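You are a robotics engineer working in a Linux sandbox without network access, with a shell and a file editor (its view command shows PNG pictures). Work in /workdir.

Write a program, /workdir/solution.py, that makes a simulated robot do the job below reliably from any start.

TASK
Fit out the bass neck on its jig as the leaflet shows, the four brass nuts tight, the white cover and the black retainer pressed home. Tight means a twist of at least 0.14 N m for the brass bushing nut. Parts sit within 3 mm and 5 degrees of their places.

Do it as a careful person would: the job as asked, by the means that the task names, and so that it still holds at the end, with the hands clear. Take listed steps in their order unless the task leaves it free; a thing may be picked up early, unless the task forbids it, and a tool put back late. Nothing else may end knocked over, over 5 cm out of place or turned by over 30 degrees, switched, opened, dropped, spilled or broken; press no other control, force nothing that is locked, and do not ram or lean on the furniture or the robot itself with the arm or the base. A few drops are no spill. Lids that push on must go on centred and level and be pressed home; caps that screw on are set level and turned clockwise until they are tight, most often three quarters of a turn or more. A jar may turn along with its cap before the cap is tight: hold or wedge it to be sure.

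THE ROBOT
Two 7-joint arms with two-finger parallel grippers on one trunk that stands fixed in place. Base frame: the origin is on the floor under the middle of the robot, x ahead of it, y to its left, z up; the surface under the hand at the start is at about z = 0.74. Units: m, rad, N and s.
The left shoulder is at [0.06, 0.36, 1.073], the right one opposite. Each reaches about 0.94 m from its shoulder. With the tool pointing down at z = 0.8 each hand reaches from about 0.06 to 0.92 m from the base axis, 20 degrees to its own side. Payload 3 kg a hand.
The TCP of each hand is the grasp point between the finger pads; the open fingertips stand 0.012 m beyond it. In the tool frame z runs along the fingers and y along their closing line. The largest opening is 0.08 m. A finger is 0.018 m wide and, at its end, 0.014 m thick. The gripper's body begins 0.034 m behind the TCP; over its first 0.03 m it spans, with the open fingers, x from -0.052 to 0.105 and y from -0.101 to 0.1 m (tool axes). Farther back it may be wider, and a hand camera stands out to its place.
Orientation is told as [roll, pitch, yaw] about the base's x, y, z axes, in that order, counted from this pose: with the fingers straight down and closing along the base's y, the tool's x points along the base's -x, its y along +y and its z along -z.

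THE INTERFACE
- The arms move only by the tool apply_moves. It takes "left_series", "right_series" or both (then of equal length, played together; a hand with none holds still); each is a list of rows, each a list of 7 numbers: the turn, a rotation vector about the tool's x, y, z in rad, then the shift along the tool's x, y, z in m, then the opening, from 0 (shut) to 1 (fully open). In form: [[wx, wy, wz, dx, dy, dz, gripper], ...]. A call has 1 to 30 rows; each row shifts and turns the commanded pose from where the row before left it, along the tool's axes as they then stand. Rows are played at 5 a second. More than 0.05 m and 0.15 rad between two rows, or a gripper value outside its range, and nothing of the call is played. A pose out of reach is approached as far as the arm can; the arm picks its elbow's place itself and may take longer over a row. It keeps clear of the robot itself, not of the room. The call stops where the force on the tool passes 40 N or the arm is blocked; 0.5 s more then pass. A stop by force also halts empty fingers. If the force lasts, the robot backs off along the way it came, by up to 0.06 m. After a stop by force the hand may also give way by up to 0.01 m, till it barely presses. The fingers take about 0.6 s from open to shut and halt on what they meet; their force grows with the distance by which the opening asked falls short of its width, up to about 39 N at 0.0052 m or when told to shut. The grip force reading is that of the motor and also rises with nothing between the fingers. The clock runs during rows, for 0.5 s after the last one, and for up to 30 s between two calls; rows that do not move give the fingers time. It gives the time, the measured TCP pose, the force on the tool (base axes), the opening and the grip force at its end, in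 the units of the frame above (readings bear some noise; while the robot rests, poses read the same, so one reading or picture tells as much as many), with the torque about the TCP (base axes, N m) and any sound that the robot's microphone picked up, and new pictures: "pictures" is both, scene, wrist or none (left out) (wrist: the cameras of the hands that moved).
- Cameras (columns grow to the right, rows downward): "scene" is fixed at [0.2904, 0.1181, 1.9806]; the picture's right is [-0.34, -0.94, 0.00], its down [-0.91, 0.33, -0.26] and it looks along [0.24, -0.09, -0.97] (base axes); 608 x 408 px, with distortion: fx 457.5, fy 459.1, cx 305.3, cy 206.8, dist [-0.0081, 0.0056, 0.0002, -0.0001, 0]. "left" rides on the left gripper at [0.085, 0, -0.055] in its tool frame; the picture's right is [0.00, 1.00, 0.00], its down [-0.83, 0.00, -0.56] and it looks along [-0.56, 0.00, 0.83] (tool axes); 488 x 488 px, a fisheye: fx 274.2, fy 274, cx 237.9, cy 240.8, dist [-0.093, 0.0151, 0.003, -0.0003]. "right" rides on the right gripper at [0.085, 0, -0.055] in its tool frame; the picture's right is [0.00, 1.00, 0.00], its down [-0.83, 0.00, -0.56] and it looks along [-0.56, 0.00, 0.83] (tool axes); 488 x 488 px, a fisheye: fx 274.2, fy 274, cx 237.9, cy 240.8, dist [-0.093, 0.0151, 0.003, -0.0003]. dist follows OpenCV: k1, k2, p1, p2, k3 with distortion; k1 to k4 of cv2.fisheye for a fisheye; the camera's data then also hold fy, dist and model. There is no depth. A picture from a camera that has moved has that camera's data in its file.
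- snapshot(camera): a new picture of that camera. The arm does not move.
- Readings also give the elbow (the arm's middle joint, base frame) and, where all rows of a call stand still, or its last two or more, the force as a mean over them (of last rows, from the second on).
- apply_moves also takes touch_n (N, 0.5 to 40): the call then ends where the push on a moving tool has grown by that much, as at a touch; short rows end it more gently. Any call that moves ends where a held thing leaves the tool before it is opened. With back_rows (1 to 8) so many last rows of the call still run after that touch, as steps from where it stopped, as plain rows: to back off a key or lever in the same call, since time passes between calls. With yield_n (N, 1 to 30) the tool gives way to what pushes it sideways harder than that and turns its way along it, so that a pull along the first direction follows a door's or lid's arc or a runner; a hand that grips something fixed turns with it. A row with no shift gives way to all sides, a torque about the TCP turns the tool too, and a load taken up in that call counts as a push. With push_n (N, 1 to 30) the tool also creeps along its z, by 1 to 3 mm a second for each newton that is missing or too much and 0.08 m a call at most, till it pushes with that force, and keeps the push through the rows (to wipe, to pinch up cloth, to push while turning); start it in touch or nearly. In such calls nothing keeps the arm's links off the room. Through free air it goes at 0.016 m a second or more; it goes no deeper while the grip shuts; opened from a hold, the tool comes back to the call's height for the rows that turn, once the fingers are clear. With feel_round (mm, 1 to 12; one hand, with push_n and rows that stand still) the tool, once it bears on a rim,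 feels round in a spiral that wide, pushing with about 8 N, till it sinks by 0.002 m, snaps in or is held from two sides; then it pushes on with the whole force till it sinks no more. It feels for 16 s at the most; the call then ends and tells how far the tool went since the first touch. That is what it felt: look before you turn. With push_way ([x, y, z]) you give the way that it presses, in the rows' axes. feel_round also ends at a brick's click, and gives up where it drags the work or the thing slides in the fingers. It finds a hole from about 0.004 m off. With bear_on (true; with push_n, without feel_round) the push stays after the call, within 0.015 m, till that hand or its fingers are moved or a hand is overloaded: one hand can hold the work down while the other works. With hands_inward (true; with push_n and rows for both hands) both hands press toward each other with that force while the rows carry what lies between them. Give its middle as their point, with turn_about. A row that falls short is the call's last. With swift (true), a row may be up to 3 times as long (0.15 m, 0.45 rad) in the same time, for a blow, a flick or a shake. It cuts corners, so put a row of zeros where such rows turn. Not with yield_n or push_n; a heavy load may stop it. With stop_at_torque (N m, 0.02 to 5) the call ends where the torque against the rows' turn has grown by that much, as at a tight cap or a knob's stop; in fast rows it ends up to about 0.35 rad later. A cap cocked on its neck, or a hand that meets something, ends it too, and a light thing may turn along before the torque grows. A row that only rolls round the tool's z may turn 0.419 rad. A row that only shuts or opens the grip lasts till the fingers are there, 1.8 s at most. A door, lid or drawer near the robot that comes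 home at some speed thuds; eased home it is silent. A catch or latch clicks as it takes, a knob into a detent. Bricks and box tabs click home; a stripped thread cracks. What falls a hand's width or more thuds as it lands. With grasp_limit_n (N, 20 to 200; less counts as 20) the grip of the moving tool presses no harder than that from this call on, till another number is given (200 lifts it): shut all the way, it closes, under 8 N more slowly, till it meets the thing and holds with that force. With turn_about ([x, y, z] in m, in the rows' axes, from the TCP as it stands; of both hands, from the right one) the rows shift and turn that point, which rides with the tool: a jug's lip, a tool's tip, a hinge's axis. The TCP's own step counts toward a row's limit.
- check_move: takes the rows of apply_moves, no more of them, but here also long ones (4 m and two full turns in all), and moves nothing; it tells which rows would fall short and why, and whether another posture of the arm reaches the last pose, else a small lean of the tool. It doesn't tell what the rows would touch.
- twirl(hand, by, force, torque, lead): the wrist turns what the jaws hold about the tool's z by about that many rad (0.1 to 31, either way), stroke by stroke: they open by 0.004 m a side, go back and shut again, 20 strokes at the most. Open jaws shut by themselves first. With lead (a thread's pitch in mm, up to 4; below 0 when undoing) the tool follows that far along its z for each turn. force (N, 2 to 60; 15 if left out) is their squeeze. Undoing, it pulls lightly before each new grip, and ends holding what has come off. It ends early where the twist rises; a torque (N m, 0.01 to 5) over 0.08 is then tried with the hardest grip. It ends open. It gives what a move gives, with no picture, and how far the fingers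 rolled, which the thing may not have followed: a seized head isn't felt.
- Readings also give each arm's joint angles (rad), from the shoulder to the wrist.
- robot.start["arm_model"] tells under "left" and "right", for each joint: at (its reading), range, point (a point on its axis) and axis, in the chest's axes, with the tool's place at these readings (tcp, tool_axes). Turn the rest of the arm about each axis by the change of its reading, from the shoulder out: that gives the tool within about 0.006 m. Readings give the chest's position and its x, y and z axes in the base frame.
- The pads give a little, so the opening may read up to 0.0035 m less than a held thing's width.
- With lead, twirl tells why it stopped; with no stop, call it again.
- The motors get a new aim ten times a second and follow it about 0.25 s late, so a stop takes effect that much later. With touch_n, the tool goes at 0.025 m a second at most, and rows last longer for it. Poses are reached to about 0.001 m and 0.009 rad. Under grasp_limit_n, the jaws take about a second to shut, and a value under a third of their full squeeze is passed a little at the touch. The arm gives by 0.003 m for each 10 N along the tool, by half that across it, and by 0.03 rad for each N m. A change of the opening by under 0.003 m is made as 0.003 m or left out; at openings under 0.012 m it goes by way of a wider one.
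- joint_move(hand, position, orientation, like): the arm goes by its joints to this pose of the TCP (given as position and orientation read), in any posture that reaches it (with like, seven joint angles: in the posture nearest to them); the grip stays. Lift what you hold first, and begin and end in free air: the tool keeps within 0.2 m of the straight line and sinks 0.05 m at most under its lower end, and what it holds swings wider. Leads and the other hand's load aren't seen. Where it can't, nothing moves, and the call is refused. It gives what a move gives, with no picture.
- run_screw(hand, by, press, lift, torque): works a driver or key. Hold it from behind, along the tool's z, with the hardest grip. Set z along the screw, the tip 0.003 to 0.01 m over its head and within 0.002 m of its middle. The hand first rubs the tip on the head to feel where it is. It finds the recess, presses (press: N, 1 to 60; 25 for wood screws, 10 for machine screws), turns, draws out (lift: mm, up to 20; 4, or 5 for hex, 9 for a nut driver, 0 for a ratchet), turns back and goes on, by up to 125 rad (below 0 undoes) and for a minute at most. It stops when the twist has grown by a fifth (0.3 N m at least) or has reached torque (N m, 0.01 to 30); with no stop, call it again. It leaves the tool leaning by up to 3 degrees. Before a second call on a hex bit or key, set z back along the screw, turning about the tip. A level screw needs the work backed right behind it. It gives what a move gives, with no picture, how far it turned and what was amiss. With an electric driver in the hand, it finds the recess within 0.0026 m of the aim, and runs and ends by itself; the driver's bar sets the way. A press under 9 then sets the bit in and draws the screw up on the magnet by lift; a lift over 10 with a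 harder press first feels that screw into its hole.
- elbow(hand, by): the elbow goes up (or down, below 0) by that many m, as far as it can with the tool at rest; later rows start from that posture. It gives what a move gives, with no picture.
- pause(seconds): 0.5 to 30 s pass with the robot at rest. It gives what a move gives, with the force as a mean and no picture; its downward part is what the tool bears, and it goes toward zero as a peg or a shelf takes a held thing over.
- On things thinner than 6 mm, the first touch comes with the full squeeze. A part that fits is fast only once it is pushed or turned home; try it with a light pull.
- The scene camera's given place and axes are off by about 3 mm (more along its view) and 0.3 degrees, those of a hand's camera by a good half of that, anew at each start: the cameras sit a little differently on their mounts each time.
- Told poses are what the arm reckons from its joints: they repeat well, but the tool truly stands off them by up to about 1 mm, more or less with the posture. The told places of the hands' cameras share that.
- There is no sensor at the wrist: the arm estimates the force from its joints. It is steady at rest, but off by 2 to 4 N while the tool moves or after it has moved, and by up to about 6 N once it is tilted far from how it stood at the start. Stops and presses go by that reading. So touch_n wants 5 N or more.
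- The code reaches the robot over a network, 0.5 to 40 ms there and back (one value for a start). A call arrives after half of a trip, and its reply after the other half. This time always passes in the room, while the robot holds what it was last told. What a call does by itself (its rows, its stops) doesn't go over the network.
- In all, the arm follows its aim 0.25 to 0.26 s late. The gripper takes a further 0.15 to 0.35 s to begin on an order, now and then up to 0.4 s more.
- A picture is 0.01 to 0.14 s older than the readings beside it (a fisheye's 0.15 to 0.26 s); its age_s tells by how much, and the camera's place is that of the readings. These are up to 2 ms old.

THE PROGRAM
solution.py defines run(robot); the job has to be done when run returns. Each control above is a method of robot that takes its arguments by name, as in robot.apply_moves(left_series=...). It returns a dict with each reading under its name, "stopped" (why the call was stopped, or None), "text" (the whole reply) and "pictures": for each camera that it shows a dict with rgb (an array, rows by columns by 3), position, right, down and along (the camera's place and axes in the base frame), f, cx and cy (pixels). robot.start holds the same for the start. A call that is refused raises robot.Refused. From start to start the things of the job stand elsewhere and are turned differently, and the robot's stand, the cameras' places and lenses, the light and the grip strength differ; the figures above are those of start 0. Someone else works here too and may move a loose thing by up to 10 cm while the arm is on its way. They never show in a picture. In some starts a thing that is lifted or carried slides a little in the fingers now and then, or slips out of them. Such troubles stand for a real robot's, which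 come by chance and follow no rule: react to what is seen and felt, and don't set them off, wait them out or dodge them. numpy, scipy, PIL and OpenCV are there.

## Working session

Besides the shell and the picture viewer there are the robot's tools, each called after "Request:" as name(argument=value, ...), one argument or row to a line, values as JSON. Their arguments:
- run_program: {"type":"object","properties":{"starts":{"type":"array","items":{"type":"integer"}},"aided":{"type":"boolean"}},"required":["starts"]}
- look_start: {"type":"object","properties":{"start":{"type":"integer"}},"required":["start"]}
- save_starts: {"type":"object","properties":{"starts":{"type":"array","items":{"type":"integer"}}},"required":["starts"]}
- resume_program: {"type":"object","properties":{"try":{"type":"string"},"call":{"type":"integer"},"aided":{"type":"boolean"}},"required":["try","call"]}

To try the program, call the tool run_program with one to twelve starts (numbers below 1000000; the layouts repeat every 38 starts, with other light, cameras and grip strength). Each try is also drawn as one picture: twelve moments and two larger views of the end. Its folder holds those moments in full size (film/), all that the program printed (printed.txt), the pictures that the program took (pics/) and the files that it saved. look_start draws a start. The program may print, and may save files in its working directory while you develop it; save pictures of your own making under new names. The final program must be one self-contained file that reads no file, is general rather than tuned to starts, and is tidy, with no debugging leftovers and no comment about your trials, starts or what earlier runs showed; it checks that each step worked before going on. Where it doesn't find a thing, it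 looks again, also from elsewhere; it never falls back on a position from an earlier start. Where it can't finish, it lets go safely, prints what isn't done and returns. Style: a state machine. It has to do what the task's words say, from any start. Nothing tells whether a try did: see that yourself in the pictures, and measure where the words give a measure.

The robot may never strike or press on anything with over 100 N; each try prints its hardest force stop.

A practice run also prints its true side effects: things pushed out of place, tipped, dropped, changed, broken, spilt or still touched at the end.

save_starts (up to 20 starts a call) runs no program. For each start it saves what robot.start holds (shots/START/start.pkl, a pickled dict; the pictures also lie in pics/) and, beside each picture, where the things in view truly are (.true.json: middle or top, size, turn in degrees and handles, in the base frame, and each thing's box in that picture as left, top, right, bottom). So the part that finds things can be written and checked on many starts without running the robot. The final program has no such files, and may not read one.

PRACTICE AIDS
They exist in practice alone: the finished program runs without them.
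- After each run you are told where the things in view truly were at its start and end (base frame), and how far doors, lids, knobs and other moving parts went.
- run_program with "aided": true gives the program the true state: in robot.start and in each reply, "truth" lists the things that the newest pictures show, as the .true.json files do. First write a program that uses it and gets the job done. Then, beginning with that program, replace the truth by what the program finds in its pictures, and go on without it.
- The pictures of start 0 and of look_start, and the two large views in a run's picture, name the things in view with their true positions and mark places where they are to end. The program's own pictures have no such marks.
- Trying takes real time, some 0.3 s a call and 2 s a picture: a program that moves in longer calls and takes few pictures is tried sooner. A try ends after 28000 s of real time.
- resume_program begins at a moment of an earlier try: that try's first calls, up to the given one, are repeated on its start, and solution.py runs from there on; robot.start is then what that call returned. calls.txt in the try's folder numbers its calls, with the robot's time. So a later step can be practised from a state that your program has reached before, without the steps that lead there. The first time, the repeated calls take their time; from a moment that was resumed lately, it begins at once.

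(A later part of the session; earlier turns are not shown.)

```bash
cd /workdir && wc -l src/*.py dev/*.py && cat src/i_skills.py
```

```text
   181 src/a_geometry.py
    44 src/b_models.py
   195 src/c_camera.py
   202 src/d_hand.py
   190 src/e_scene.py
   305 src/f_finder.py
   214 src/g_planner.py
   292 src/h_bench.py
   649 src/i_skills.py
   156 src/j_job.py
    10 dev/c1.py
    11 dev/c2.py
     7 dev/c3.py
    13 dev/c4.py
     8 dev/c5.py
    18 dev/c6.py
     6 dev/c7.py
     7 dev/c8.py
    29 dev/crop.py
    10 dev/d.py
    49 dev/drop.py
    18 dev/e1.py
    47 dev/e2.py
    21 dev/e3.py
    67 dev/harness.py
    84 dev/lib.py
    12 dev/m1.py
    13 dev/m2.py
    49 dev/m3.py
    13 dev/m4.py
    27 dev/m5.py
    22 dev/m6.py
    12 dev/m7.py
    12 dev/m8.py
    13 dev/m9.py
    76 dev/metro.py
    10 dev/mont.py
    17 dev/names.py
     2 dev/nodrop.py
    47 dev/p1.py
    33 dev/p2.py
    14 dev/p3.py
     9 dev/p4.py
    11 dev/q1.py
    11 dev/q2.py
    17 dev/q3.py
    26 dev/q4.py
    13 dev/q5.py
    15 dev/q6.py
    17 dev/q7.py
    33 dev/q8.py
    14 dev/r1.py
     9 dev/r2.py
    15 dev/r3.py
    11 dev/r4.py
    22 dev/r5.py
    24 dev/r6.py
    22 dev/r7.py
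    11 dev/r8.py
     7 dev/r9.py
    15 dev/t1.py
    13 dev/t2.py
    22 dev/t3.py
    19 dev/t4.py
    24 dev/t5.py
    12 dev/t6.py
    40 dev/t7.py
     6 dev/t8.py
    16 dev/t9.py
    13 dev/tr.py
    90 dev/trace.py
    16 dev/v.py
    84 dev/x0.py
     9 dev/x1.py
    21 dev/x2.py
    32 dev/x3.py
    25 dev/x4.py
    30 dev/x5.py
    57 dev/x6.py
    31 dev/x7.py
    66 dev/xlib.py
  4133 total


# ---------------------------------------------------------------- looking about

# The heights (mm) above their final places at which parts may stand in their seats.
HEIGHTS = {WASHERS: (0, 2), NUTS: (0, 3, 6), RETAINERS: (0, 2), COVERS: (0.5, 2)}
# The share of its edges that has to show for a part to count as seated.
PROOF = {HEADS: 0.46, WASHERS: 0.4, NUTS: 0.5, BONES: 0.6, RETAINERS: 0.4, COVERS: 0.55}


def calibration_views(hand, spot):
    views = ((0, 0.3, 0.17), (-1.57, 0.2, 0.15), (-2.6, 0, 0.17), (1.2, 0.2, 0.15), (0, -0.1, 0.15))
    return [camera_on(spot, distance, yaw * hand.sign, pitch) for yaw, pitch, distance in views]


def beside(place):
    """The pose, shifted a little to each of six sides."""
    return [shifted(place, np.r_[offset, 0] * MM) for offset in disc(9, sides=6)]


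def survey_views(spot):
    views = ((-0.1, 0.05, 0), (-0.1, -0.15, 0), (-0.1, -0.35, 0), (0.12, -0.35, 1.6), (0.12, -0.17, 2.6), (0.1, 0.03, 2.6))
    return [camera_on(np.r_[spot[:2] + [x, y], TABLE], 0.26, yaw, 0.35) for x, y, yaw in views]


class Scout:
    """Moves the hands about above the bench and keeps what is known of it up to date.

    doubt is the spot to look at if the step in hand fails.
    """

    def __init__(self, rig):
        self.rig, self.bench, self.doubt = rig, None, None

    def travel(self, hand, target, room=None, load=NO_LOAD):
        """Takes the hand and the points of its load over everything to the target. A cramped arm starts afresh."""
        room, speed = room or Room(self.bench.terrain()), 0.15 if len(load) else 0.24
        arrived = hand.follow(room.route(hand, target, load), speed)
        if not arrived and not self.rig.reading["stopped"] and (np.abs(load) < 0.1).all():
            hand.follow(room.route(hand, hand.parking, load), speed)
            if hand.pose[2, 3] > 0.95:
                hand.unwind()
                arrived = hand.follow(room.route(hand, target, load), speed)
        if not arrived:
            raise Trouble(f"the {hand.side} hand did not get to where it should")

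    def park(self, hand, room=None):
        if not hand.is_parked:
            self.travel(hand, hand.parking, room)
        if hand.is_wound_up:
            hand.unwind()

    def use(self, hand):
        """Gets the other hand out of this one's way, and this one into its usual posture."""
        self.park(self.rig.other(hand))
        if hand.is_wound_up:
            self.park(hand)
        return hand

    def pictures_from(self, hand, tools, room):
        """Pictures from these poses, each drawn in toward the robot as far as reach and room demand."""
        pictures, hand.opening = [], 0.08
        for tool in tools:
            nearer = np.array([hand.drawn_in(tool, by) for by in np.arange(0, 0.3, 0.005)])
            good = (hand.spare_reach(nearer) > 20 * MM) & (room.in_free_air(nearer, 0.08) > 0)
            if good.any():
                self.travel(hand, nearer[good.argmax()], room)
                pictures.append(hand.look())
        return pictures

    def look_at(self, spot, distance, count):
        """Pictures of the spot from so many sides, by the hand that gets there best."""
        room = Room(self.bench.terrain())
        views = {hand: room.viewpoints(hand, spot, distance, count) for hand in self.rig.hands}
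        hand = min(views, key=lambda hand: views[hand][0] + count * hand.is_parked)
        return self.pictures_from(self.use(hand), views[hand][1], room)

    def overview(self, attempt):
        """A picture of each hand from high above, at each attempt from somewhere else."""
        self.rig.go({hand: pose([0.5, 0.125 + 0.275 * hand.sign + 0.03 * attempt, 1.1], pointing(0, 0.15 - 0.1 * attempt))
                     for hand in self.rig.hands})
        return [hand.look() for hand in self.rig.hands]

    def survey(self, attempt):
        """Finds the jig, sets both cameras right by its plate, and finds everything else."""
        overview = self.overview(attempt)
        rough = spot_plate(overview[:1])
        if rough is None:
            raise Trouble("the jig is not in sight")
        self.bench = bench = Bench(rough, find_leaflet(overview, rough))
        room, plates = Room(bench.terrain()), []
        for hand in (self.rig.left, self.rig.right):
            pictures = self.pictures_from(self.use(hand), calibration_views(hand, rough[:3, 3]), room)
            found = calibrate(pictures, rough)
            if found is None:
                raise Trouble("the jig's plate does not show clearly")
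            bench.jig, hand.mount = found
            plates.append(bench.jig[:3, 3])
        if np.linalg.norm(plates[1] - plates[0]) > 3.5 * MM:
            raise Trouble("the two cameras disagree about the jig's place")
        self.rig.left.offset += plates[1] - plates[0]
        overview[0].place = overview[0].told @ hand.mount
        wide = overview[:1] + self.pictures_from(hand, survey_views(bench.jig[:3, 3]), room)
        pictures += wide[1:]
        bench.leaflet, bench.corner = find_leaflet(wide, bench.jig), find_table_corner(wide, bench.jig)
        bench.board, neck = find_board(pictures, bench.jig), find_neck(overview[:1] + pictures)
        if bench.board is None or neck is None:
            raise Trouble("the neck or the parts board is not in sight")
        bench.neck = Part(NECKS, neck)
        self.find_missing(pictures, Plan(bench.corner + 8 * MM, bench.jig[:2, 3] + [0.33, 0.25], 1.5 * MM))

    def examine(self, part, pictures):
        """Books the loose part anew from close up, or strikes it off; the new pictures join the others."""
        close = self.look_at(part.middle, 0.15, 2 + (part.kind is BONES))
        self.bench.strike_off(part)
        terrain = self.bench.terrain()
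        views = close + best_pictures(pictures, part.middle, terrain, 1)
        seen = identify(part.kind, part.middle, views, terrain, True, part.place)
        pictures += close
        if seen.score > LIKELY:
            self.bench.enter(Part(part.kind, seen.place))

    def find_missing(self, pictures, plan, thorough=0):
        """Books the missing parts that the pictures show; doubtful or leaning ones get a closer look."""
        for _ in range(3):
            terrain = self.bench.terrain()
            for part in self.bench.passed_over:
                terrain.add(part.kind.shape, part.place)
            found = find_parts(self.bench.missing(), plan, pictures, terrain, self.bench.last_seen, thorough)
            parts = [Part(seen.kind, seen.place) for seen in found]
            self.bench.loose += parts
            expected = self.bench.missing()
            for seen, part in zip(found, parts):
                if seen.score < SURE or seen.kind is BONES or not is_level(seen.place):
                    self.examine(part, pictures)
            if self.bench.missing() == expected:
                break

    def seen_in(self, seat, pictures, guesses=()):
        """The part that the pictures show lying as it should in the seat, or None."""
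        kind, place, terrain = seat.kind, self.bench.place_of(seat), self.bench.terrain(seat.part)
        views = best_pictures(pictures, place[:3, 3], terrain, 3)
        guesses = [*guesses] + [shifted(place, UP * height * MM) @ likeness for height in HEIGHTS.get(kind, (0,))
                                for likeness in likenesses(kind)[:4 if kind is NUTS else 1]]
        loose = slack(1.2, 0.5 * len(views), 1.5, 4 * (kind.period > 10))
        fits = [fit(kind.shape, guess, views, loose, (4, 3, 2, 1.5), terrain) for guess in guesses]
        askew = [pose(place[:3, 3] + UP * 2.5 * MM, lean @ place[:3, :3]) for lean in LEANS[:8] if kind is HEADS]
        fits += [fit(kind.shape, guess, views, slack(2, 1.5, 6, 4), (5, 3, 2, 2, 1.5), terrain) for guess in askew]
        fits.sort(key=lambda one: -one.support)
        for seen in fits:
            part, least = Part(kind, seen.place), max(PROOF[kind], fits[0].support - 0.06)
            if seen.support > least and self.bench.sits_in(part, seat) and tones_fit(kind, seen.place, views):
                return part
        return None

    def confirm(self, seat, pictures, guesses=()):
        """Makes sure that a part lies in the seat, from these pictures or else from new ones."""
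        self.doubt = self.bench.place_of(seat)[:3, 3]
        seat.part = self.seen_in(seat, pictures, guesses) or self.seen_in(seat, self.look_at(self.doubt, 0.15, 2), guesses)
        if not seat.part:
            seat.fastened, self.bench.last_seen[seat.kind] = False, self.bench.place_of(seat)
            raise Trouble(f"the {seat.kind.name} does not lie in its seat as it should")

    def anchor(self, pictures):
        """Corrects the place of the neck on the jig, if it is there, from pictures taken from several sides."""
        neck = self.bench.neck
        if self.bench.is_done(NECKS):
            place = best_fit(HEAD, [neck.place], pictures, slack(2, 0.3, 0.2, 0.5), 0.4)
            neck.place = neck.place if place is None else place

    def review(self, kinds, along=0):
        """Looks the headstock's place over from three sides, so many mm along it, and the seats of these kinds."""
        pictures = self.look_at(apply(self.bench.jig, [along * MM, 0, HEAD_TOP - PLATE_TOP]), 0.16, 3)
        self.anchor(pictures)
        for seat in self.bench.seats:
            if seat.kind in kinds:
                self.confirm(seat, pictures, [seat.part.place])

    def follow_board(self, pictures):
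        """Finds the parts board anew if the pictures show it. If it has been shifted, the parts on it have gone along."""
        bench, middle = self.bench, self.bench.board[:3, 3]
        views = [picture for picture in nearest(pictures, middle, 3) if np.linalg.norm(picture.eye - middle) < 0.38]
        if len(views) > 1:
            place = best_fit(BOARD, [bench.board], views, slack(6, 0, 0, 3), 0.45)
            place = find_board(pictures + self.look_at(middle, 0.25, 3), bench.jig) if place is None else place
            if place is not None and np.abs(apply(place, BOARD.corners) - apply(bench.board, BOARD.corners)).max() > 2 * MM:
                bench.shift_board(place)

    def search_near(self, spot):
        """Takes stock round the spot: of the parts that should lie there, the seats that are due and the missing parts."""
        bench, middle = self.bench, np.r_[np.maximum(spot[:2], self.bench.corner + 60 * MM), TABLE + 20 * MM]
        pictures = self.look_at(middle, 0.22, 3)
        self.follow_board(pictures)
        for part in [part for part in bench.loose if np.abs(part.middle - middle)[:2].max() < 0.15]:
            terrain = bench.terrain(part)
            views = best_pictures(pictures, part.middle, terrain, 3)
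            if views:
                seen, *rivals = (refine(part.kind, guess, views, terrain, part.kind.rests_level(part.place))
                                 for guess in [part.place] + beside(part.place))
                if seen.score < max(LIKELY, *(rival.score - 0.06 for rival in rivals)) or gap(seen.place, part.place)[0] > 2.5 * MM:
                    bench.strike_off(part)
                elif np.linalg.norm((part.middle - spot)[:2]) < 5 * MM:
                    self.examine(part, pictures)
        due = next((seat.kind for seat in bench.seats if not seat.part), None)
        for seat in bench.open_seats(due):
            if due in bench.missing() and np.linalg.norm((bench.place_of(seat)[:3, 3] - middle)[:2]) < 0.1:
                seat.part = self.seen_in(seat, pictures)
        self.find_missing(pictures, bench.around(middle, 0.16), 5)

    def search_for(self, kind):
        """Looks where such a part was last seen and then over the whole table, patch by patch, till one turns up."""
        bench, lacking = self.bench, self.bench.missing()[kind]
        patches = [bench.jig[:3, 3] + [x, y, 0] for y in (-0.15, -0.38, 0.08, 0.3, 0.52) for x in (-0.13, 0.1)]
        if kind in bench.last_seen:
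            last = middle_of(kind, bench.last_seen[kind])
            patches = [last] + sorted(patches, key=lambda spot: np.linalg.norm(spot - last))
        for spot in patches:
            self.search_near(spot)
            if bench.missing().get(kind, 0) < lacking:
                return
        bench.failures, bench.passed_over = [], []
        raise Trouble(f"a {kind.name} is nowhere to be seen")

    def search_for_neck(self):
        neck = self.bench.neck
        place = find_neck(self.look_at(neck.place[:3, 3], 0.25, 2))
        place = find_neck(self.overview(0)) if place is None else place
        if place is None:
            raise Trouble("the neck is not in sight")
        neck.place = place
        place = best_fit(HEAD, [place], self.look_at(place[:3, 3], 0.16, 2), slack(4, 4, 2, 2), 0.35)
        neck.place = neck.place if place is None else place


# ---------------------------------------------------------------- handling parts

HOVER, LANDING, NUT_FLATS = 42 * MM, 11 * MM, 19 * MM


def backed_off(tool, by):
    return tool @ pose([0, 0, -by])


# How a part may have moved in the fingers: not at all, across them, along them, or swinging. For each the shifts along the
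# tool's x and z (mm) and the turns about its y (degrees) to try, and how far a fit may then go in these three.
SLIPS = [([(0, 0, 0)], (0.6, 0.3, 1)),
         ([(x, 0, 0) for x in (-6, -4, -2, 2, 4, 6)], (1.5, 0.3, 1)),
         ([(0, z, 0) for z in (-3, 2, 4, 7, 10)], (0.5, 1.5, 1)),
         ([(0, 0, angle) for angle in (-30, -18, -7, 7, 18, 30)], (0.6, 0.6, 6))]
< truncated lines 333-457 >
...OVER))
        load.correct(hand.look())
        hand.go(load.tool_for(place, 8 * MM), 0.08)
        hand.ease_to(load.tool_for(place, -0.5 * MM), 6)
        self.let_go()
        self.examine(load.part, [hand.look()])

    def drag(self, drag):
        """Presses lightly on the part with the shut fingers, draws it along, and looks how it has come to lie."""
        hand, part, relative = self.use(drag.hand), drag.part, inverse(drag.part.place) @ drag.tool
        hand.opening = 0
        self.hover_over(hand, part, relative)
        self.make_sure_of(part, hand.look())
        hand.go(shifted(part.place @ relative, UP * 8 * MM), 0.1)
        hand.ease_to(shifted(part.place @ relative, -UP * 2 * MM), 5)
        start, before = hand.pose, part.middle
        rows = hand.rows(start, shifted(start, drag.shift), math.ceil(np.linalg.norm(drag.shift) / (6 * MM)))
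        hand.push_down(6, [hand.row()] * 3 + rows)
        part.place = shifted(part.place, (hand.pose - start)[:3, 3] * [1, 1, 0])
        hand.go(shifted(hand.aim, UP * HOVER), 0.1)
        self.examine(part, [hand.look()])
        if any(np.linalg.norm(one.middle - before) < 8 * MM for one in self.bench.lying(part.kind)):
            self.failed.append(start)

    def pass_on(self, taker, grip):
        """Passes the load to the other hand, which takes it in that grip."""
        load, giver, part = self.load, self.load.hand, self.load.part
        ahead = pose([max(self.bench.corner[0] - 0.32, 0), 0, 0])
        waiting = {hand: ahead @ pose([0.44, 0.25 * hand.sign, 1], pointing()) for hand in (giver, taker)}
        given, taken = ahead @ MEETING[giver.side] @ load.held, ahead @ MEETING[taker.side] @ inverse(grip.tool)
        place = nudged(given, step_between(given, taken) / 2)
        spare = Room(self.bench.terrain(part)).in_free_air([load.tool_for(place), backed_off(place @ grip.tool, 0.12)], 0.05)
        place = shifted(place, UP * max(20 * MM - spare.min(), 0))
        taker.opening = opening_for(grip.width)
        self.carry(waiting[giver])
        self.travel(taker, waiting[taker])
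        try:
            if not giver.go(load.tool_for(place), 0.15):
                raise Trouble(f"the {giver.side} hand did not get to the meeting place")
            load.correct(giver.look())
            place = giver.pose @ load.held
            if not taker.follow([backed_off(place @ grip.tool, by) for by in (0.12, 0.04)]):
                raise Trouble(f"the {taker.side} hand did not get to the meeting place")
            self.check_hold()
            part.place = fit(part.kind.shape, place, [taker.look()], slack(1.2, 1.2, 1.5, 1.5), (6, 4, 3, 2, 1.5)).place
            taker.go(backed_off(part.place @ grip.tool, 12 * MM), 0.08)
            if taker.ease_to(part.place @ grip.tool) > 1.5 * MM:
                raise Trouble(f"the fingers were stopped short of the {part.kind.name}")
            self.load = self.grasp(taker, part, grip)
            giver.set_opening(opening_for(load.width + 3 * MM))
        finally:
            holder = self.load.hand
            for hand in (self.rig.other(holder), holder):
                if hand.aim[2, 2] > -0.9:
                    hand.follow([backed_off(hand.aim, 0.08), waiting[hand]], 0.15)
            self.park(self.rig.other(holder))
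        self.check_hold()

    def rid_of_load(self):
        """Sets the load down wherever that can be done in the grip that the hand has."""
        load, hand, part = self.load, self.load.hand, self.load.part
        hand.go(shifted(hand.aim, UP * 25 * MM), 0.05)
        room = Room(self.bench.terrain(part))
        for lean, up in itertools.product((0, 0.3, 0.6, 0.9), part.kind.rests):
            places = [load.origin] if part.kind is NECKS else self.bench.resting_places(part, up, lean)
            puts = holds(hand, [load.grip], [shifted(place, UP * (3 + 10 * lean) * MM) for place in places], room)
            if puts:
                self.carry(load.tool_for(puts[0].place, HOVER))
                break
        hand.ease_to(shifted(hand.aim, -UP * 0.15), 6)
        self.let_go()
        if part.kind is not NECKS:
            self.examine(part, [hand.look()])


# ---------------------------------------------------------------- seating and fastening

THREAD, SIXTH = 1 * MM, math.pi / 3
PROBES = np.c_[np.vstack([(0, 0), disc(1.5, sides=6), disc(2.8, sides=10)]), np.zeros(17)] * MM
HAND_SPACE = Shape([(disc(300), 0, 150)], cell=10, spacing=500)


class Fitter(Handler):
    """Puts parts into their seats and fastens them."""

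    def hover_at_seat(self, seat, goal):
        """Brings the load over its goal and looks how it is held; gives the goal, or another if that now serves better."""
        load, hand = self.load, self.load.hand
        self.carry(load.tool_for(goal, HOVER))
        load.correct(hand.look())
        room = Room(self.bench.terrain(load.part))
        if np.isinf(room.crowding(load.tool_for(goal, 3 * MM)[None], load.width)[0]):
            puts = holds(hand, [load.grip], [shifted(one, UP * 3 * MM) for one in self.bench.goals(seat)], room)
            if not puts:
                raise Trouble(f"the {seat.kind.name} lies badly in the fingers")
            goal = shifted(puts[0].place, -UP * 3 * MM)
            self.carry(load.tool_for(goal, HOVER))
        return goal

    def insert(self, seat, goal, attempt):
        """One try at taking the load down to its goal in the seat; tells whether it went in."""
        load, hand, how = self.load, self.load.hand, SEATING[seat.kind]
        goal = nudged(goal, np.r_[0, 0, 0, UP * (0, 0, 0.025, -0.025)[attempt]])

        def still_to_go():
            return middle_of(seat.kind, hand.pose @ load.held)[2] - middle_of(seat.kind, goal)[2]

        for aside in PROBES[:how.probes]:
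            if not hand.land(load.tool_for(shifted(goal, aside), LANDING - how.release * MM), 0.3 * MM):
                return False
            hand.ease_to(shifted(hand.aim, -UP * (still_to_go() + 1.2 * MM)))
            if still_to_go() < 2.5 * MM:
                break
        if still_to_go() > 2 * MM and how.feel:
            hand.push_down(how.force, [hand.row()] * 3, feel_round=how.feel + attempt // 2)
        self.check_hold()
        return -3 * MM < still_to_go() < 2.5 * MM

    def seat_load(self, seat, goal):
        """Takes the load to its goal in the seat and leaves it there."""
        load, hand, self.doubt = self.load, self.load.hand, goal[:3, 3]
        for attempt in range(4):
            goal = self.hover_at_seat(seat, goal)
            if self.insert(seat, goal, attempt):
                break
            hand.go(shifted(hand.aim, UP * 20 * MM), 0.05)
        else:
            raise Trouble(f"the {seat.kind.name} does not go into its seat")
        self.let_go()
        self.bench.strike_off(load.part)
        self.confirm(seat, [hand.look()], [load.part.place])

    def watch_neck(self, spotter):
        """Brings the spotter's camera to where it sees the headstock, clear of the other hand; gives the room for it."""
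        terrain = self.bench.terrain()
        terrain.add(HAND_SPACE, pose(self.rig.other(spotter).pose[:3, 3]))
        room, spotter.opening = Room(terrain), 0.08
        self.travel(spotter, room.viewpoints(spotter, self.bench.neck.place[:3, 3], 0.16, 1)[1][0], room)
        return room

    def sight_neck(self, spotter, guesses):
        """Corrects the neck's place from a new picture."""
        place = best_fit(HEAD, guesses, [spotter.look()], slack(3, 3, 1, 0.7), 0.4)
        if place is None:
            raise Trouble("the neck is not where it should be")
        self.bench.neck.place = place
        if self.load:
            self.load.held = inverse(self.load.hand.pose) @ place

    def seat_neck(self, seat, pick):
        """One hand lays the neck over the posts while the other's camera guides it."""
        bench, neck, hand, spotter = self.bench, self.bench.neck, pick.hand, self.rig.other(pick.hand)
        hand.opening = opening_for(pick.grip.width)
        self.hover_over(self.use(hand), neck, pick.grip.tool)
        room = self.watch_neck(spotter)
        self.sight_neck(spotter, [neck.place])
        self.park(spotter, room)
        self.lift(hand, neck, pick.grip)
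        posts = [one.part.place[:3, 3] - bench.place_of(one)[:3, 3] for one in bench.seats if one.kind is HEADS]
        load, goal = self.load, shifted(bench.place_of(seat), np.mean(posts, 0) * [1, 1, 0])
        self.carry(load.tool_for(goal, 55 * MM))
        neck.place = hand.pose @ load.held
        room = self.watch_neck(spotter)
        self.sight_neck(spotter, [shifted(neck.place, UP * height * MM) for height in (0, -10, 10)])
        for attempt in range(5):
            aside = np.r_[disc(1.6, sides=4)[attempt - 1] * MM * (attempt > 0), 0]
            for above in (46, 28, 26)[2 * (attempt > 0):]:
                hand.go(load.tool_for(shifted(goal, aside), above * MM), 0.05)
                self.sight_neck(spotter, [hand.pose @ load.held])
            hand.go(load.tool_for(shifted(goal, aside), 25 * MM), 0.05)
            hand.go(shifted(hand.aim, -UP * 13 * MM), 0.02)
            self.sight_neck(spotter, [shifted(hand.pose @ load.held, UP * height * MM) for height in (0, 10)])
            if neck.place[2, 3] < goal[2, 3] + 17 * MM:
                break
        else:
            raise Trouble("the neck does not slip over the posts")
        hand.go(shifted(hand.aim, -UP * (neck.place - goal)[2, 3]), 0.02)
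        self.let_go()
        self.park(hand)
        views = [spotter.look()] + self.look_at(goal[:3, 3], 0.16, 2)
        place = best_fit(HEAD, [goal, neck.place], views, slack(2, 2, 1, 0.5), 0.4)
        if place is None or gap(place, goal)[0] > 3 * MM or gap(place, goal)[1] > 0.05:
            raise Trouble("the neck does not lie flat on the machine heads")
        neck.place, seat.part = place, neck

    def upright_at(self, place, yaws, width):
        """The hand and the pose, fingers down and turned by one of the yaws, that serve best at that place."""
        grips = [Grip(pose(axes=pointing(yaw)), width, 0, True) for yaw in yaws]
        room = Room(self.bench.terrain())
        found = [hold._replace(cost=hold.cost + 0.5 * hand.is_parked) for hand in self.rig.hands for hold in holds(hand, grips, [place], room)]
        if not found:
            raise Trouble("neither hand gets there from straight above")
        best = min(found, key=lambda hold: hold.cost)
        return self.use(best.hand), place @ best.grip.tool

    def press_home(self, seat):
        """Presses on the seated part with the shut fingers, harder if it does not snap in, and makes sure that it is down."""
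        self.doubt, home = seat.part.middle, self.bench.place_of(seat) @ pose([0, 0, seat.kind.shape.corners[:, 2].max() + 12 * MM])
        hand, tool = self.upright_at(shifted(home, UP * 6 * MM), (math.pi / 2, -math.pi / 2), 0)
        hand.opening = 0
        self.travel(hand, shifted(tool, UP * 10 * MM))
        if hand.ease_to(shifted(tool, -UP * 7 * MM)) < 6 * MM:
            for force in (22, 28):
                hand.push_down(force, [hand.row()] * 8)
                if snapped := "snap" in self.rig.reading["text"]:
                    break
            seat.fastened = (hand.pose - home)[2, 3] < (2.5 if snapped else 1.5) * MM
        hand.go(shifted(hand.aim, UP * HOVER), 0.1)
        self.confirm(seat, [hand.look()])
        if not seat.fastened:
            raise Trouble(f"the {seat.kind.name} is not home")

    def tighten(self, seat):
        """Screws the nut down and makes sure of it. One that has not caught the thread is booked as loose again."""
        self.doubt = seat.part.middle
        hand, tight = self.run_down(seat.part, middle_of(NUTS, self.bench.place_of(seat)))
        pictures = [hand.look()] + self.look_at(self.doubt, 0.15, 2)
        self.anchor(pictures)
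        self.confirm(seat, pictures)
        height = seat.part.middle[2] - middle_of(NUTS, self.bench.place_of(seat))[2]
        seat.fastened = tight and height < 2.5 * MM
        if not tight and height > 4.5 * MM:
            self.bench.loose.append(seat.part)
            seat.part = None
        elif not seat.fastened:
            raise Trouble("a nut is not down tight")

    def run_down(self, nut, final):
        """Turns the nut stroke by stroke till it forces the fingers apart; tells by which hand, and whether it did."""
        over = np.r_[(nut.middle + final)[:2] / 2, nut.middle[2] + 17.5 * MM]
        flats = math.atan2(nut.place[1, 0], nut.place[0, 0])
        hand, tool = self.upright_at(pose(over, yaw=flats), (np.arange(6) + 1.5) * SIXTH, NUT_FLATS)
        hand.opening = 27 * MM
        self.travel(hand, shifted(tool, UP * 25 * MM))
        if not hand.land(tool, 0.4 * MM) or hand.ease_to(shifted(tool, -UP * 8 * MM)) > 2 * MM:
            raise Trouble("the fingers were stopped short of the nut")
        low, high = self.rig.robot.start["arm_model"][hand.side]["range"][6] + np.array([0.05, -0.05])
        tight, turns = False, 0.0
        while not tight and turns < 9:
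            height = max(nut.middle[2] - final[2] - THREAD * turns, 0)
            upright = pose(np.r_[over[:2], final[2] + 9.5 * MM + height], pointing(yaw_of(hand.pose[:3, :3] @ FINGERS_DOWN)))
            if gap(hand.pose, upright)[0] > 0.7 * MM:
                hand.go(upright, 0.02)
            hand.roll(-((hand.last_joint - low) // SIXTH) * SIXTH, 0.41)
            hand.set_opening(0, grasp_limit_n=27)
            start, gripped = hand.last_joint, 16 * MM < hand.width < 23 * MM
            tight = gripped and self.stroke(hand, high, height)
            turns += max(hand.last_joint - start, SIXTH) / (2 * math.pi)
            hand.set_opening(27 * MM)
            if not gripped:
                break
        hand.go(shifted(hand.aim, UP * HOVER), 0.1, grasp_limit_n=200)
        hand.roll((low + high) / 2 - hand.last_joint, 0.41)
        return hand, tight

    @staticmethod
    def stroke(hand, end, height):
        """Turns the held nut till the last joint is near the end, following the thread down; tells whether the nut is tight.

        Where the twist rises, small steps show whether the nut's corners part the fingers, which takes some 0.25 N m.
        """
        narrowest, probes = hand.width, 0
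        step, torque = (0.41, 0.22) if height > 2 * MM else (0.2, 0.17)
        for _ in range(40):
            angle = end - hand.last_joint
            if angle < 0.5 and not probes or angle < 0.1:
                break
            if probes:
                hand.roll(0.08, 0.04)
                probes -= 1
            elif not hand.roll(angle, step, THREAD * angle / (2 * math.pi) * (height > 0), stop_at_torque=torque):
                probes = 7
            if narrowest < NUT_FLATS + 0.3 * MM and hand.width > narrowest + 0.6 * MM:
                return True
            narrowest = min(narrowest, hand.width)
        return False
```

```bash
cd /workdir && cat src/j_job.py
```

```text
# ---------------------------------------------------------------- the job

State = enum.IntEnum("State", "SURVEY CLEAR MACHINE_HEADS NECK WASHERS NUTS BONE_NUT RETAINER COVER INSPECT RECOVER DONE STUCK")
KIND_OF = {State.MACHINE_HEADS: HEADS, State.NECK: NECKS, State.WASHERS: WASHERS, State.NUTS: NUTS,
           State.BONE_NUT: BONES, State.RETAINER: RETAINERS, State.COVER: COVERS}
MOST_ROUNDS, MOST_TROUBLES = 40, 10


class Job:
    """The leaflet's steps as a state machine. A round in a state does one thing and names the next state."""

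    def __init__(self, robot):
        self.robot, self.fitter = robot, Fitter(Rig(robot))
        self.state = self.interrupted = State.SURVEY
        self.rounds, self.troubles = collections.Counter(), collections.Counter()
        self.sought, self.clearing_moves = set(), 0

    @property
    def bench(self):
        return self.fitter.bench

    @property
    def planner(self):
        return Planner(self.fitter.rig.hands, self.bench, self.fitter.failed)

    def step(self):
        state = self.state
        handlers = {State.SURVEY: self.survey, State.CLEAR: self.clear, State.INSPECT: self.inspect, State.RECOVER: self.recover}
        if state is not State.RECOVER:
            self.interrupted = state
        self.rounds[self.interrupted] += 1
        try:
            self.state = handlers.get(state, self.fit_next)()
        except (Trouble, self.robot.Refused) as trouble:
            print(f"{state.name}: {trouble}")
            self.troubles[self.interrupted] += 1
            self.state = State.SURVEY if state is State.SURVEY else State.RECOVER
        if self.rounds[self.interrupted] > MOST_ROUNDS or self.troubles[self.interrupted] > MOST_TROUBLES:
            self.state = State.STUCK

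    def survey(self):
        self.fitter.survey(self.troubles[State.SURVEY] % 3)
        return State.CLEAR

    def clear(self):
        """Looks once for each part that is missing, and moves away what the machine heads and the neck would hem in."""
        for lack in self.bench.missing().items():
            if lack not in self.sought:
                self.sought.add(lack)
                self.fitter.search_for(lack[0])
                return State.CLEAR
        move = self.clearing_moves < 10 and self.planner.clearing_move()
        if not move:
            return State.MACHINE_HEADS
        self.clearing_moves += 1
        self.make(move)
        return State.CLEAR

    def fit_next(self):
        """Fastens a seated part of this state's kind, or brings the next one on, or goes on to the next state."""
        kind, fitter = KIND_OF[self.state], self.fitter
        slack_seats = [seat for seat in self.bench.seats if seat.kind is kind and seat.part and not seat.fastened]
        parts = [self.bench.neck] if kind is NECKS else self.bench.lying(kind)
        if self.bench.is_done(kind):
            if kind in (HEADS, WASHERS, NUTS):
                fitter.review([kind], -45 if kind is NUTS else 0)
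            return State(self.state + 1)
        if kind in FASTENED and slack_seats:
            (fitter.tighten if kind is NUTS else fitter.press_home)(slack_seats[0])
        elif not parts:
            fitter.search_for(kind)
        else:
            seat = self.bench.open_seats(kind)[0]
            parts = [part for part in parts if gap(part.place, self.bench.place_of(seat))[0] < 30 * MM] or parts
            fitter.doubt = parts[0].middle
            self.make(self.planner.next_move(parts, seat))
        return self.state

    def make(self, move):
        fitter = self.fitter
        if not move:
            raise Trouble("no grip serves for the part as it lies")
        if isinstance(move, Drag):
            fitter.drag(move)
        elif move.part.kind is NECKS:
            fitter.seat_neck(move.seat, move.pick)
        else:
            fitter.pick_up(move.part, move.pick)
            if move.put.hand is not move.pick.hand:
                fitter.pass_on(move.put.hand, move.put.grip)
            if move.seat:
                fitter.seat_load(move.seat, move.put.place)
            else:
                fitter.set_down(move.put.place)

    def inspect(self):
        self.fitter.review((NUTS, BONES, RETAINERS, COVERS), -45)
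        return State.DONE

    def recover(self):
        """Frees the hands, looks anew at the place of the trouble, and goes back to the first step that is not done."""
        fitter = self.fitter
        self.free_hands()
        if self.interrupted is State.NECK:
            fitter.search_for_neck()
        elif fitter.doubt is not None:
            fitter.search_near(fitter.doubt)
            self.bench.note_failure(fitter.doubt)
        if self.interrupted > State.NECK:
            fitter.review([], -45)
        return min([self.interrupted] + self.undone())

    def undone(self):
        return [state for state, kind in KIND_OF.items() if not (self.bench and self.bench.is_done(kind))]

    def free_hands(self):
        """Sets down what is held, or strikes off what has slipped out, and lifts the hands off the work."""
        fitter = self.fitter
        if fitter.load and not fitter.load.is_there():
            fitter.load.hand.set_opening(0)
            fitter.load.squeezed = fitter.load.hand.width
        if fitter.load and fitter.load.hand.width > 0.3 * MM:
            fitter.rid_of_load()
        elif fitter.load:
            load, fitter.load = fitter.load, None
            if load.part is not self.bench.neck:
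                load.part.place = load.hand.pose @ load.held
                fitter.doubt = load.part.middle
                self.bench.strike_off(load.part)
        for hand in fitter.rig.hands:
            if hand.aim[2, 3] < 0.9:
                hand.go(shifted(hand.aim, UP * 40 * MM), 0.08)

    def finish(self):
        """Takes the hands clear and tells what is not done."""
        fitter = self.fitter
        try:
            self.free_hands()
            for hand in fitter.rig.hands if self.bench else ():
                fitter.park(hand)
        except (Trouble, self.robot.Refused) as trouble:
            print(f"Clearing the hands: {trouble}")
        if self.state is State.DONE:
            print("The neck is fitted out.")
        else:
            steps = [state.name.lower().replace("_", " ") for state in self.undone()]
            print("Not done:", ", ".join(steps) or "the last inspection")


def run(robot):
    job = Job(robot)
    while job.state not in (State.DONE, State.STUCK):
        job.step()
    job.finish()
```

```bash
cd /workdir && sed -n 222,358p src/i_skills.py
```

```text
        raise Trouble(f"a {kind.name} is nowhere to be seen")

    def search_for_neck(self):
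        neck = self.bench.neck
        place = find_neck(self.look_at(neck.place[:3, 3], 0.25, 2))
        place = find_neck(self.overview(0)) if place is None else place
        if place is None:
            raise Trouble("the neck is not in sight")
        neck.place = place
        place = best_fit(HEAD, [place], self.look_at(place[:3, 3], 0.16, 2), slack(4, 4, 2, 2), 0.35)
        neck.place = neck.place if place is None else place


# ---------------------------------------------------------------- handling parts

HOVER, LANDING, NUT_FLATS = 42 * MM, 11 * MM, 19 * MM


def backed_off(tool, by):
    return tool @ pose([0, 0, -by])


# How a part may have moved in the fingers: not at all, across them, along them, or swinging. For each the shifts along the
# tool's x and z (mm) and the turns about its y (degrees) to try, and how far a fit may then go in these three.
SLIPS = [([(0, 0, 0)], (0.6, 0.3, 1)),
         ([(x, 0, 0) for x in (-6, -4, -2, 2, 4, 6)], (1.5, 0.3, 1)),
         ([(0, z, 0) for z in (-3, 2, 4, 7, 10)], (0.5, 1.5, 1)),
         ([(0, 0, angle) for angle in (-30, -18, -7, 7, 18, 30)], (0.6, 0.6, 6))]


class Load:
    """A part in a hand; held is its pose in the tool's frame, width its width there, origin where it was picked up."""

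    def __init__(self, hand, part, held, width):
        self.hand, self.part, self.held, self.width = hand, part, held, width
        self.squeezed, self.origin = min(hand.width, width), part.place

    @property
    def grip(self):
        return Grip(inverse(self.held), self.width, 0, True)

    def is_there(self):
        return self.hand.width > max(self.squeezed - 3.5 * MM, 0.5 * self.squeezed)

    def tool_for(self, place, above=0.0):
        return shifted(place, UP * above) @ inverse(self.held)

    def correct(self, picture):
        """Corrects the pose in the hand from a picture of that hand. The fewer edges show, the clearer a slip has to be."""
        kind, view = self.part.kind, [picture.from_tool()]
        points = apply(self.held, kind.shape.points)
        pinched = (np.abs(points[:, 0]) < 9 * MM) & (np.abs(points[:, 2] - 2 * MM) < 10 * MM)
        pivot = points[pinched].sum(0) / max(pinched.sum(), 1)
        yaws, found = (0, -0.12, 0.12, -0.25, 0.25) if kind.period > 10 else (0,), []
        for steps, (across, along, swing) in SLIPS:
            loose = np.r_[np.array([across, 0.3, along]) * MM, np.radians([0.7, swing, 2 * (kind.period > 10)])]
            for (x, z, angle), yaw in itertools.product(steps, yaws):
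                shift = np.array([x, 0, z]) * MM
                guess = pose(pivot + shift, turn([0, math.radians(angle), 0])) @ pose(-pivot) @ self.held @ pose(yaw=yaw)
                found.append((fit(kind.shape, guess, view, loose, (3, 2, 1.5, 1.5), pivot=pivot + shift), x == z == angle == 0))
        expected = max(found[0][0].count, 15)
        scores = [seen.support * min(seen.count / expected, 1) + still * (0.03 + 3 / expected) for seen, still in found]
        self.held = found[np.argmax(scores)][0].place


class Handler(Scout):
    """Picks parts up, passes them on, drags them and sets them down. failed holds the tool's poses that did not serve."""

    def __init__(self, rig):
        super().__init__(rig)
        self.load, self.failed = None, []

    @contextlib.contextmanager
    def trying(self, tool):
        try:
            yield
        except Trouble:
            self.failed.append(tool)
            raise

    def check_hold(self):
        if not self.load.is_there():
            raise Trouble(f"the {self.load.part.kind.name} has slipped out of the fingers")

    def carry(self, target):
        load = self.load
        try:
            self.travel(load.hand, target, Room(self.bench.terrain(load.part)), apply(load.held, load.part.kind.shape.points[::3]))
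        finally:
            self.check_hold()

    def hover_over(self, hand, part, relative):
        """Brings the hand over a pose that is given in the part's frame."""
        self.doubt = part.middle
        with self.trying(part.place @ relative):
            self.travel(hand, shifted(backed_off(part.place @ relative, 15 * MM), UP * 30 * MM))

    def make_sure_of(self, part, picture):
        """Corrects the place of a part that should lie under the hand."""
        loose, terrain = slack(2, 0.1, 0, 4) if part.kind.rests_level(part.place) else slack(1, 0.5, 2, 3), self.bench.terrain(part)
        seen, *rivals = (fit(part.kind.shape, guess, [picture], loose, (6, 4, 3, 2, 1.5), terrain)
                         for guess in [part.place] + beside(part.place))
        least = max([0.3] + [rival.support - 0.08 for rival in rivals if rival.count > 0.8 * seen.count and gap(rival.place, seen.place)[0] > MM])
        if seen.count > 15 and (seen.support < least or gap(seen.place, part.place)[0] > 4 * MM):
            raise Trouble(f"the {part.kind.name} is not where it was")
        part.place = seen.place

    def grasp(self, hand, part, grip):
        """Shuts the fingers on the part that lies between them, but not as far as the block on which a washer lies.

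        Fingers that rub on the bench may be stopped on their way. A nut may turn its flats to them.
        """
        miss = (inverse(hand.pose) @ part.place @ grip.tool)[:3, 3] * [1, 0, 1]
        for _ in range(3):
            if hand.set_opening(grip.width - 7 * MM if part.kind is WASHERS else 0):
                break
        least = NUT_FLATS if part.kind is NUTS else grip.width
        if not least - 3.4 * MM < hand.width < grip.width + (1.5 if grip.fitting else 4) * MM:
            hand.set_opening(opening_for(grip.width))
            raise Trouble(f"the fingers did not shut on the {part.kind.name} as they should")
        return Load(hand, part, pose(miss) @ inverse(grip.tool), grip.width)

    def lift(self, hand, part, grip):
        """Lowers the open fingers round the part, takes hold of it and lifts it a little."""
        tool = part.place @ grip.tool
        grazing = Room(self.bench.terrain(part)).headroom(1, tool[None], skin(finger_boxes(grip.width), 1))[0] < 0.7 * MM
        with self.trying(tool):
            arrived = hand.go(backed_off(tool, 15 * MM), 0.1)
            if not arrived or hand.ease_to(shifted(tool, -UP * 1.2 * MM * grazing)) > (1.5 + grazing) * MM:
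                raise Trouble(f"the fingers were stopped short of the {part.kind.name}")
            self.load = self.grasp(hand, part, grip)
            hand.go(shifted(hand.aim, UP * 15 * MM), 0.04)
            self.check_hold()

    def pick_up(self, part, pick):
        hand = self.use(pick.hand)
        hand.opening = opening_for(pick.grip.width)
```

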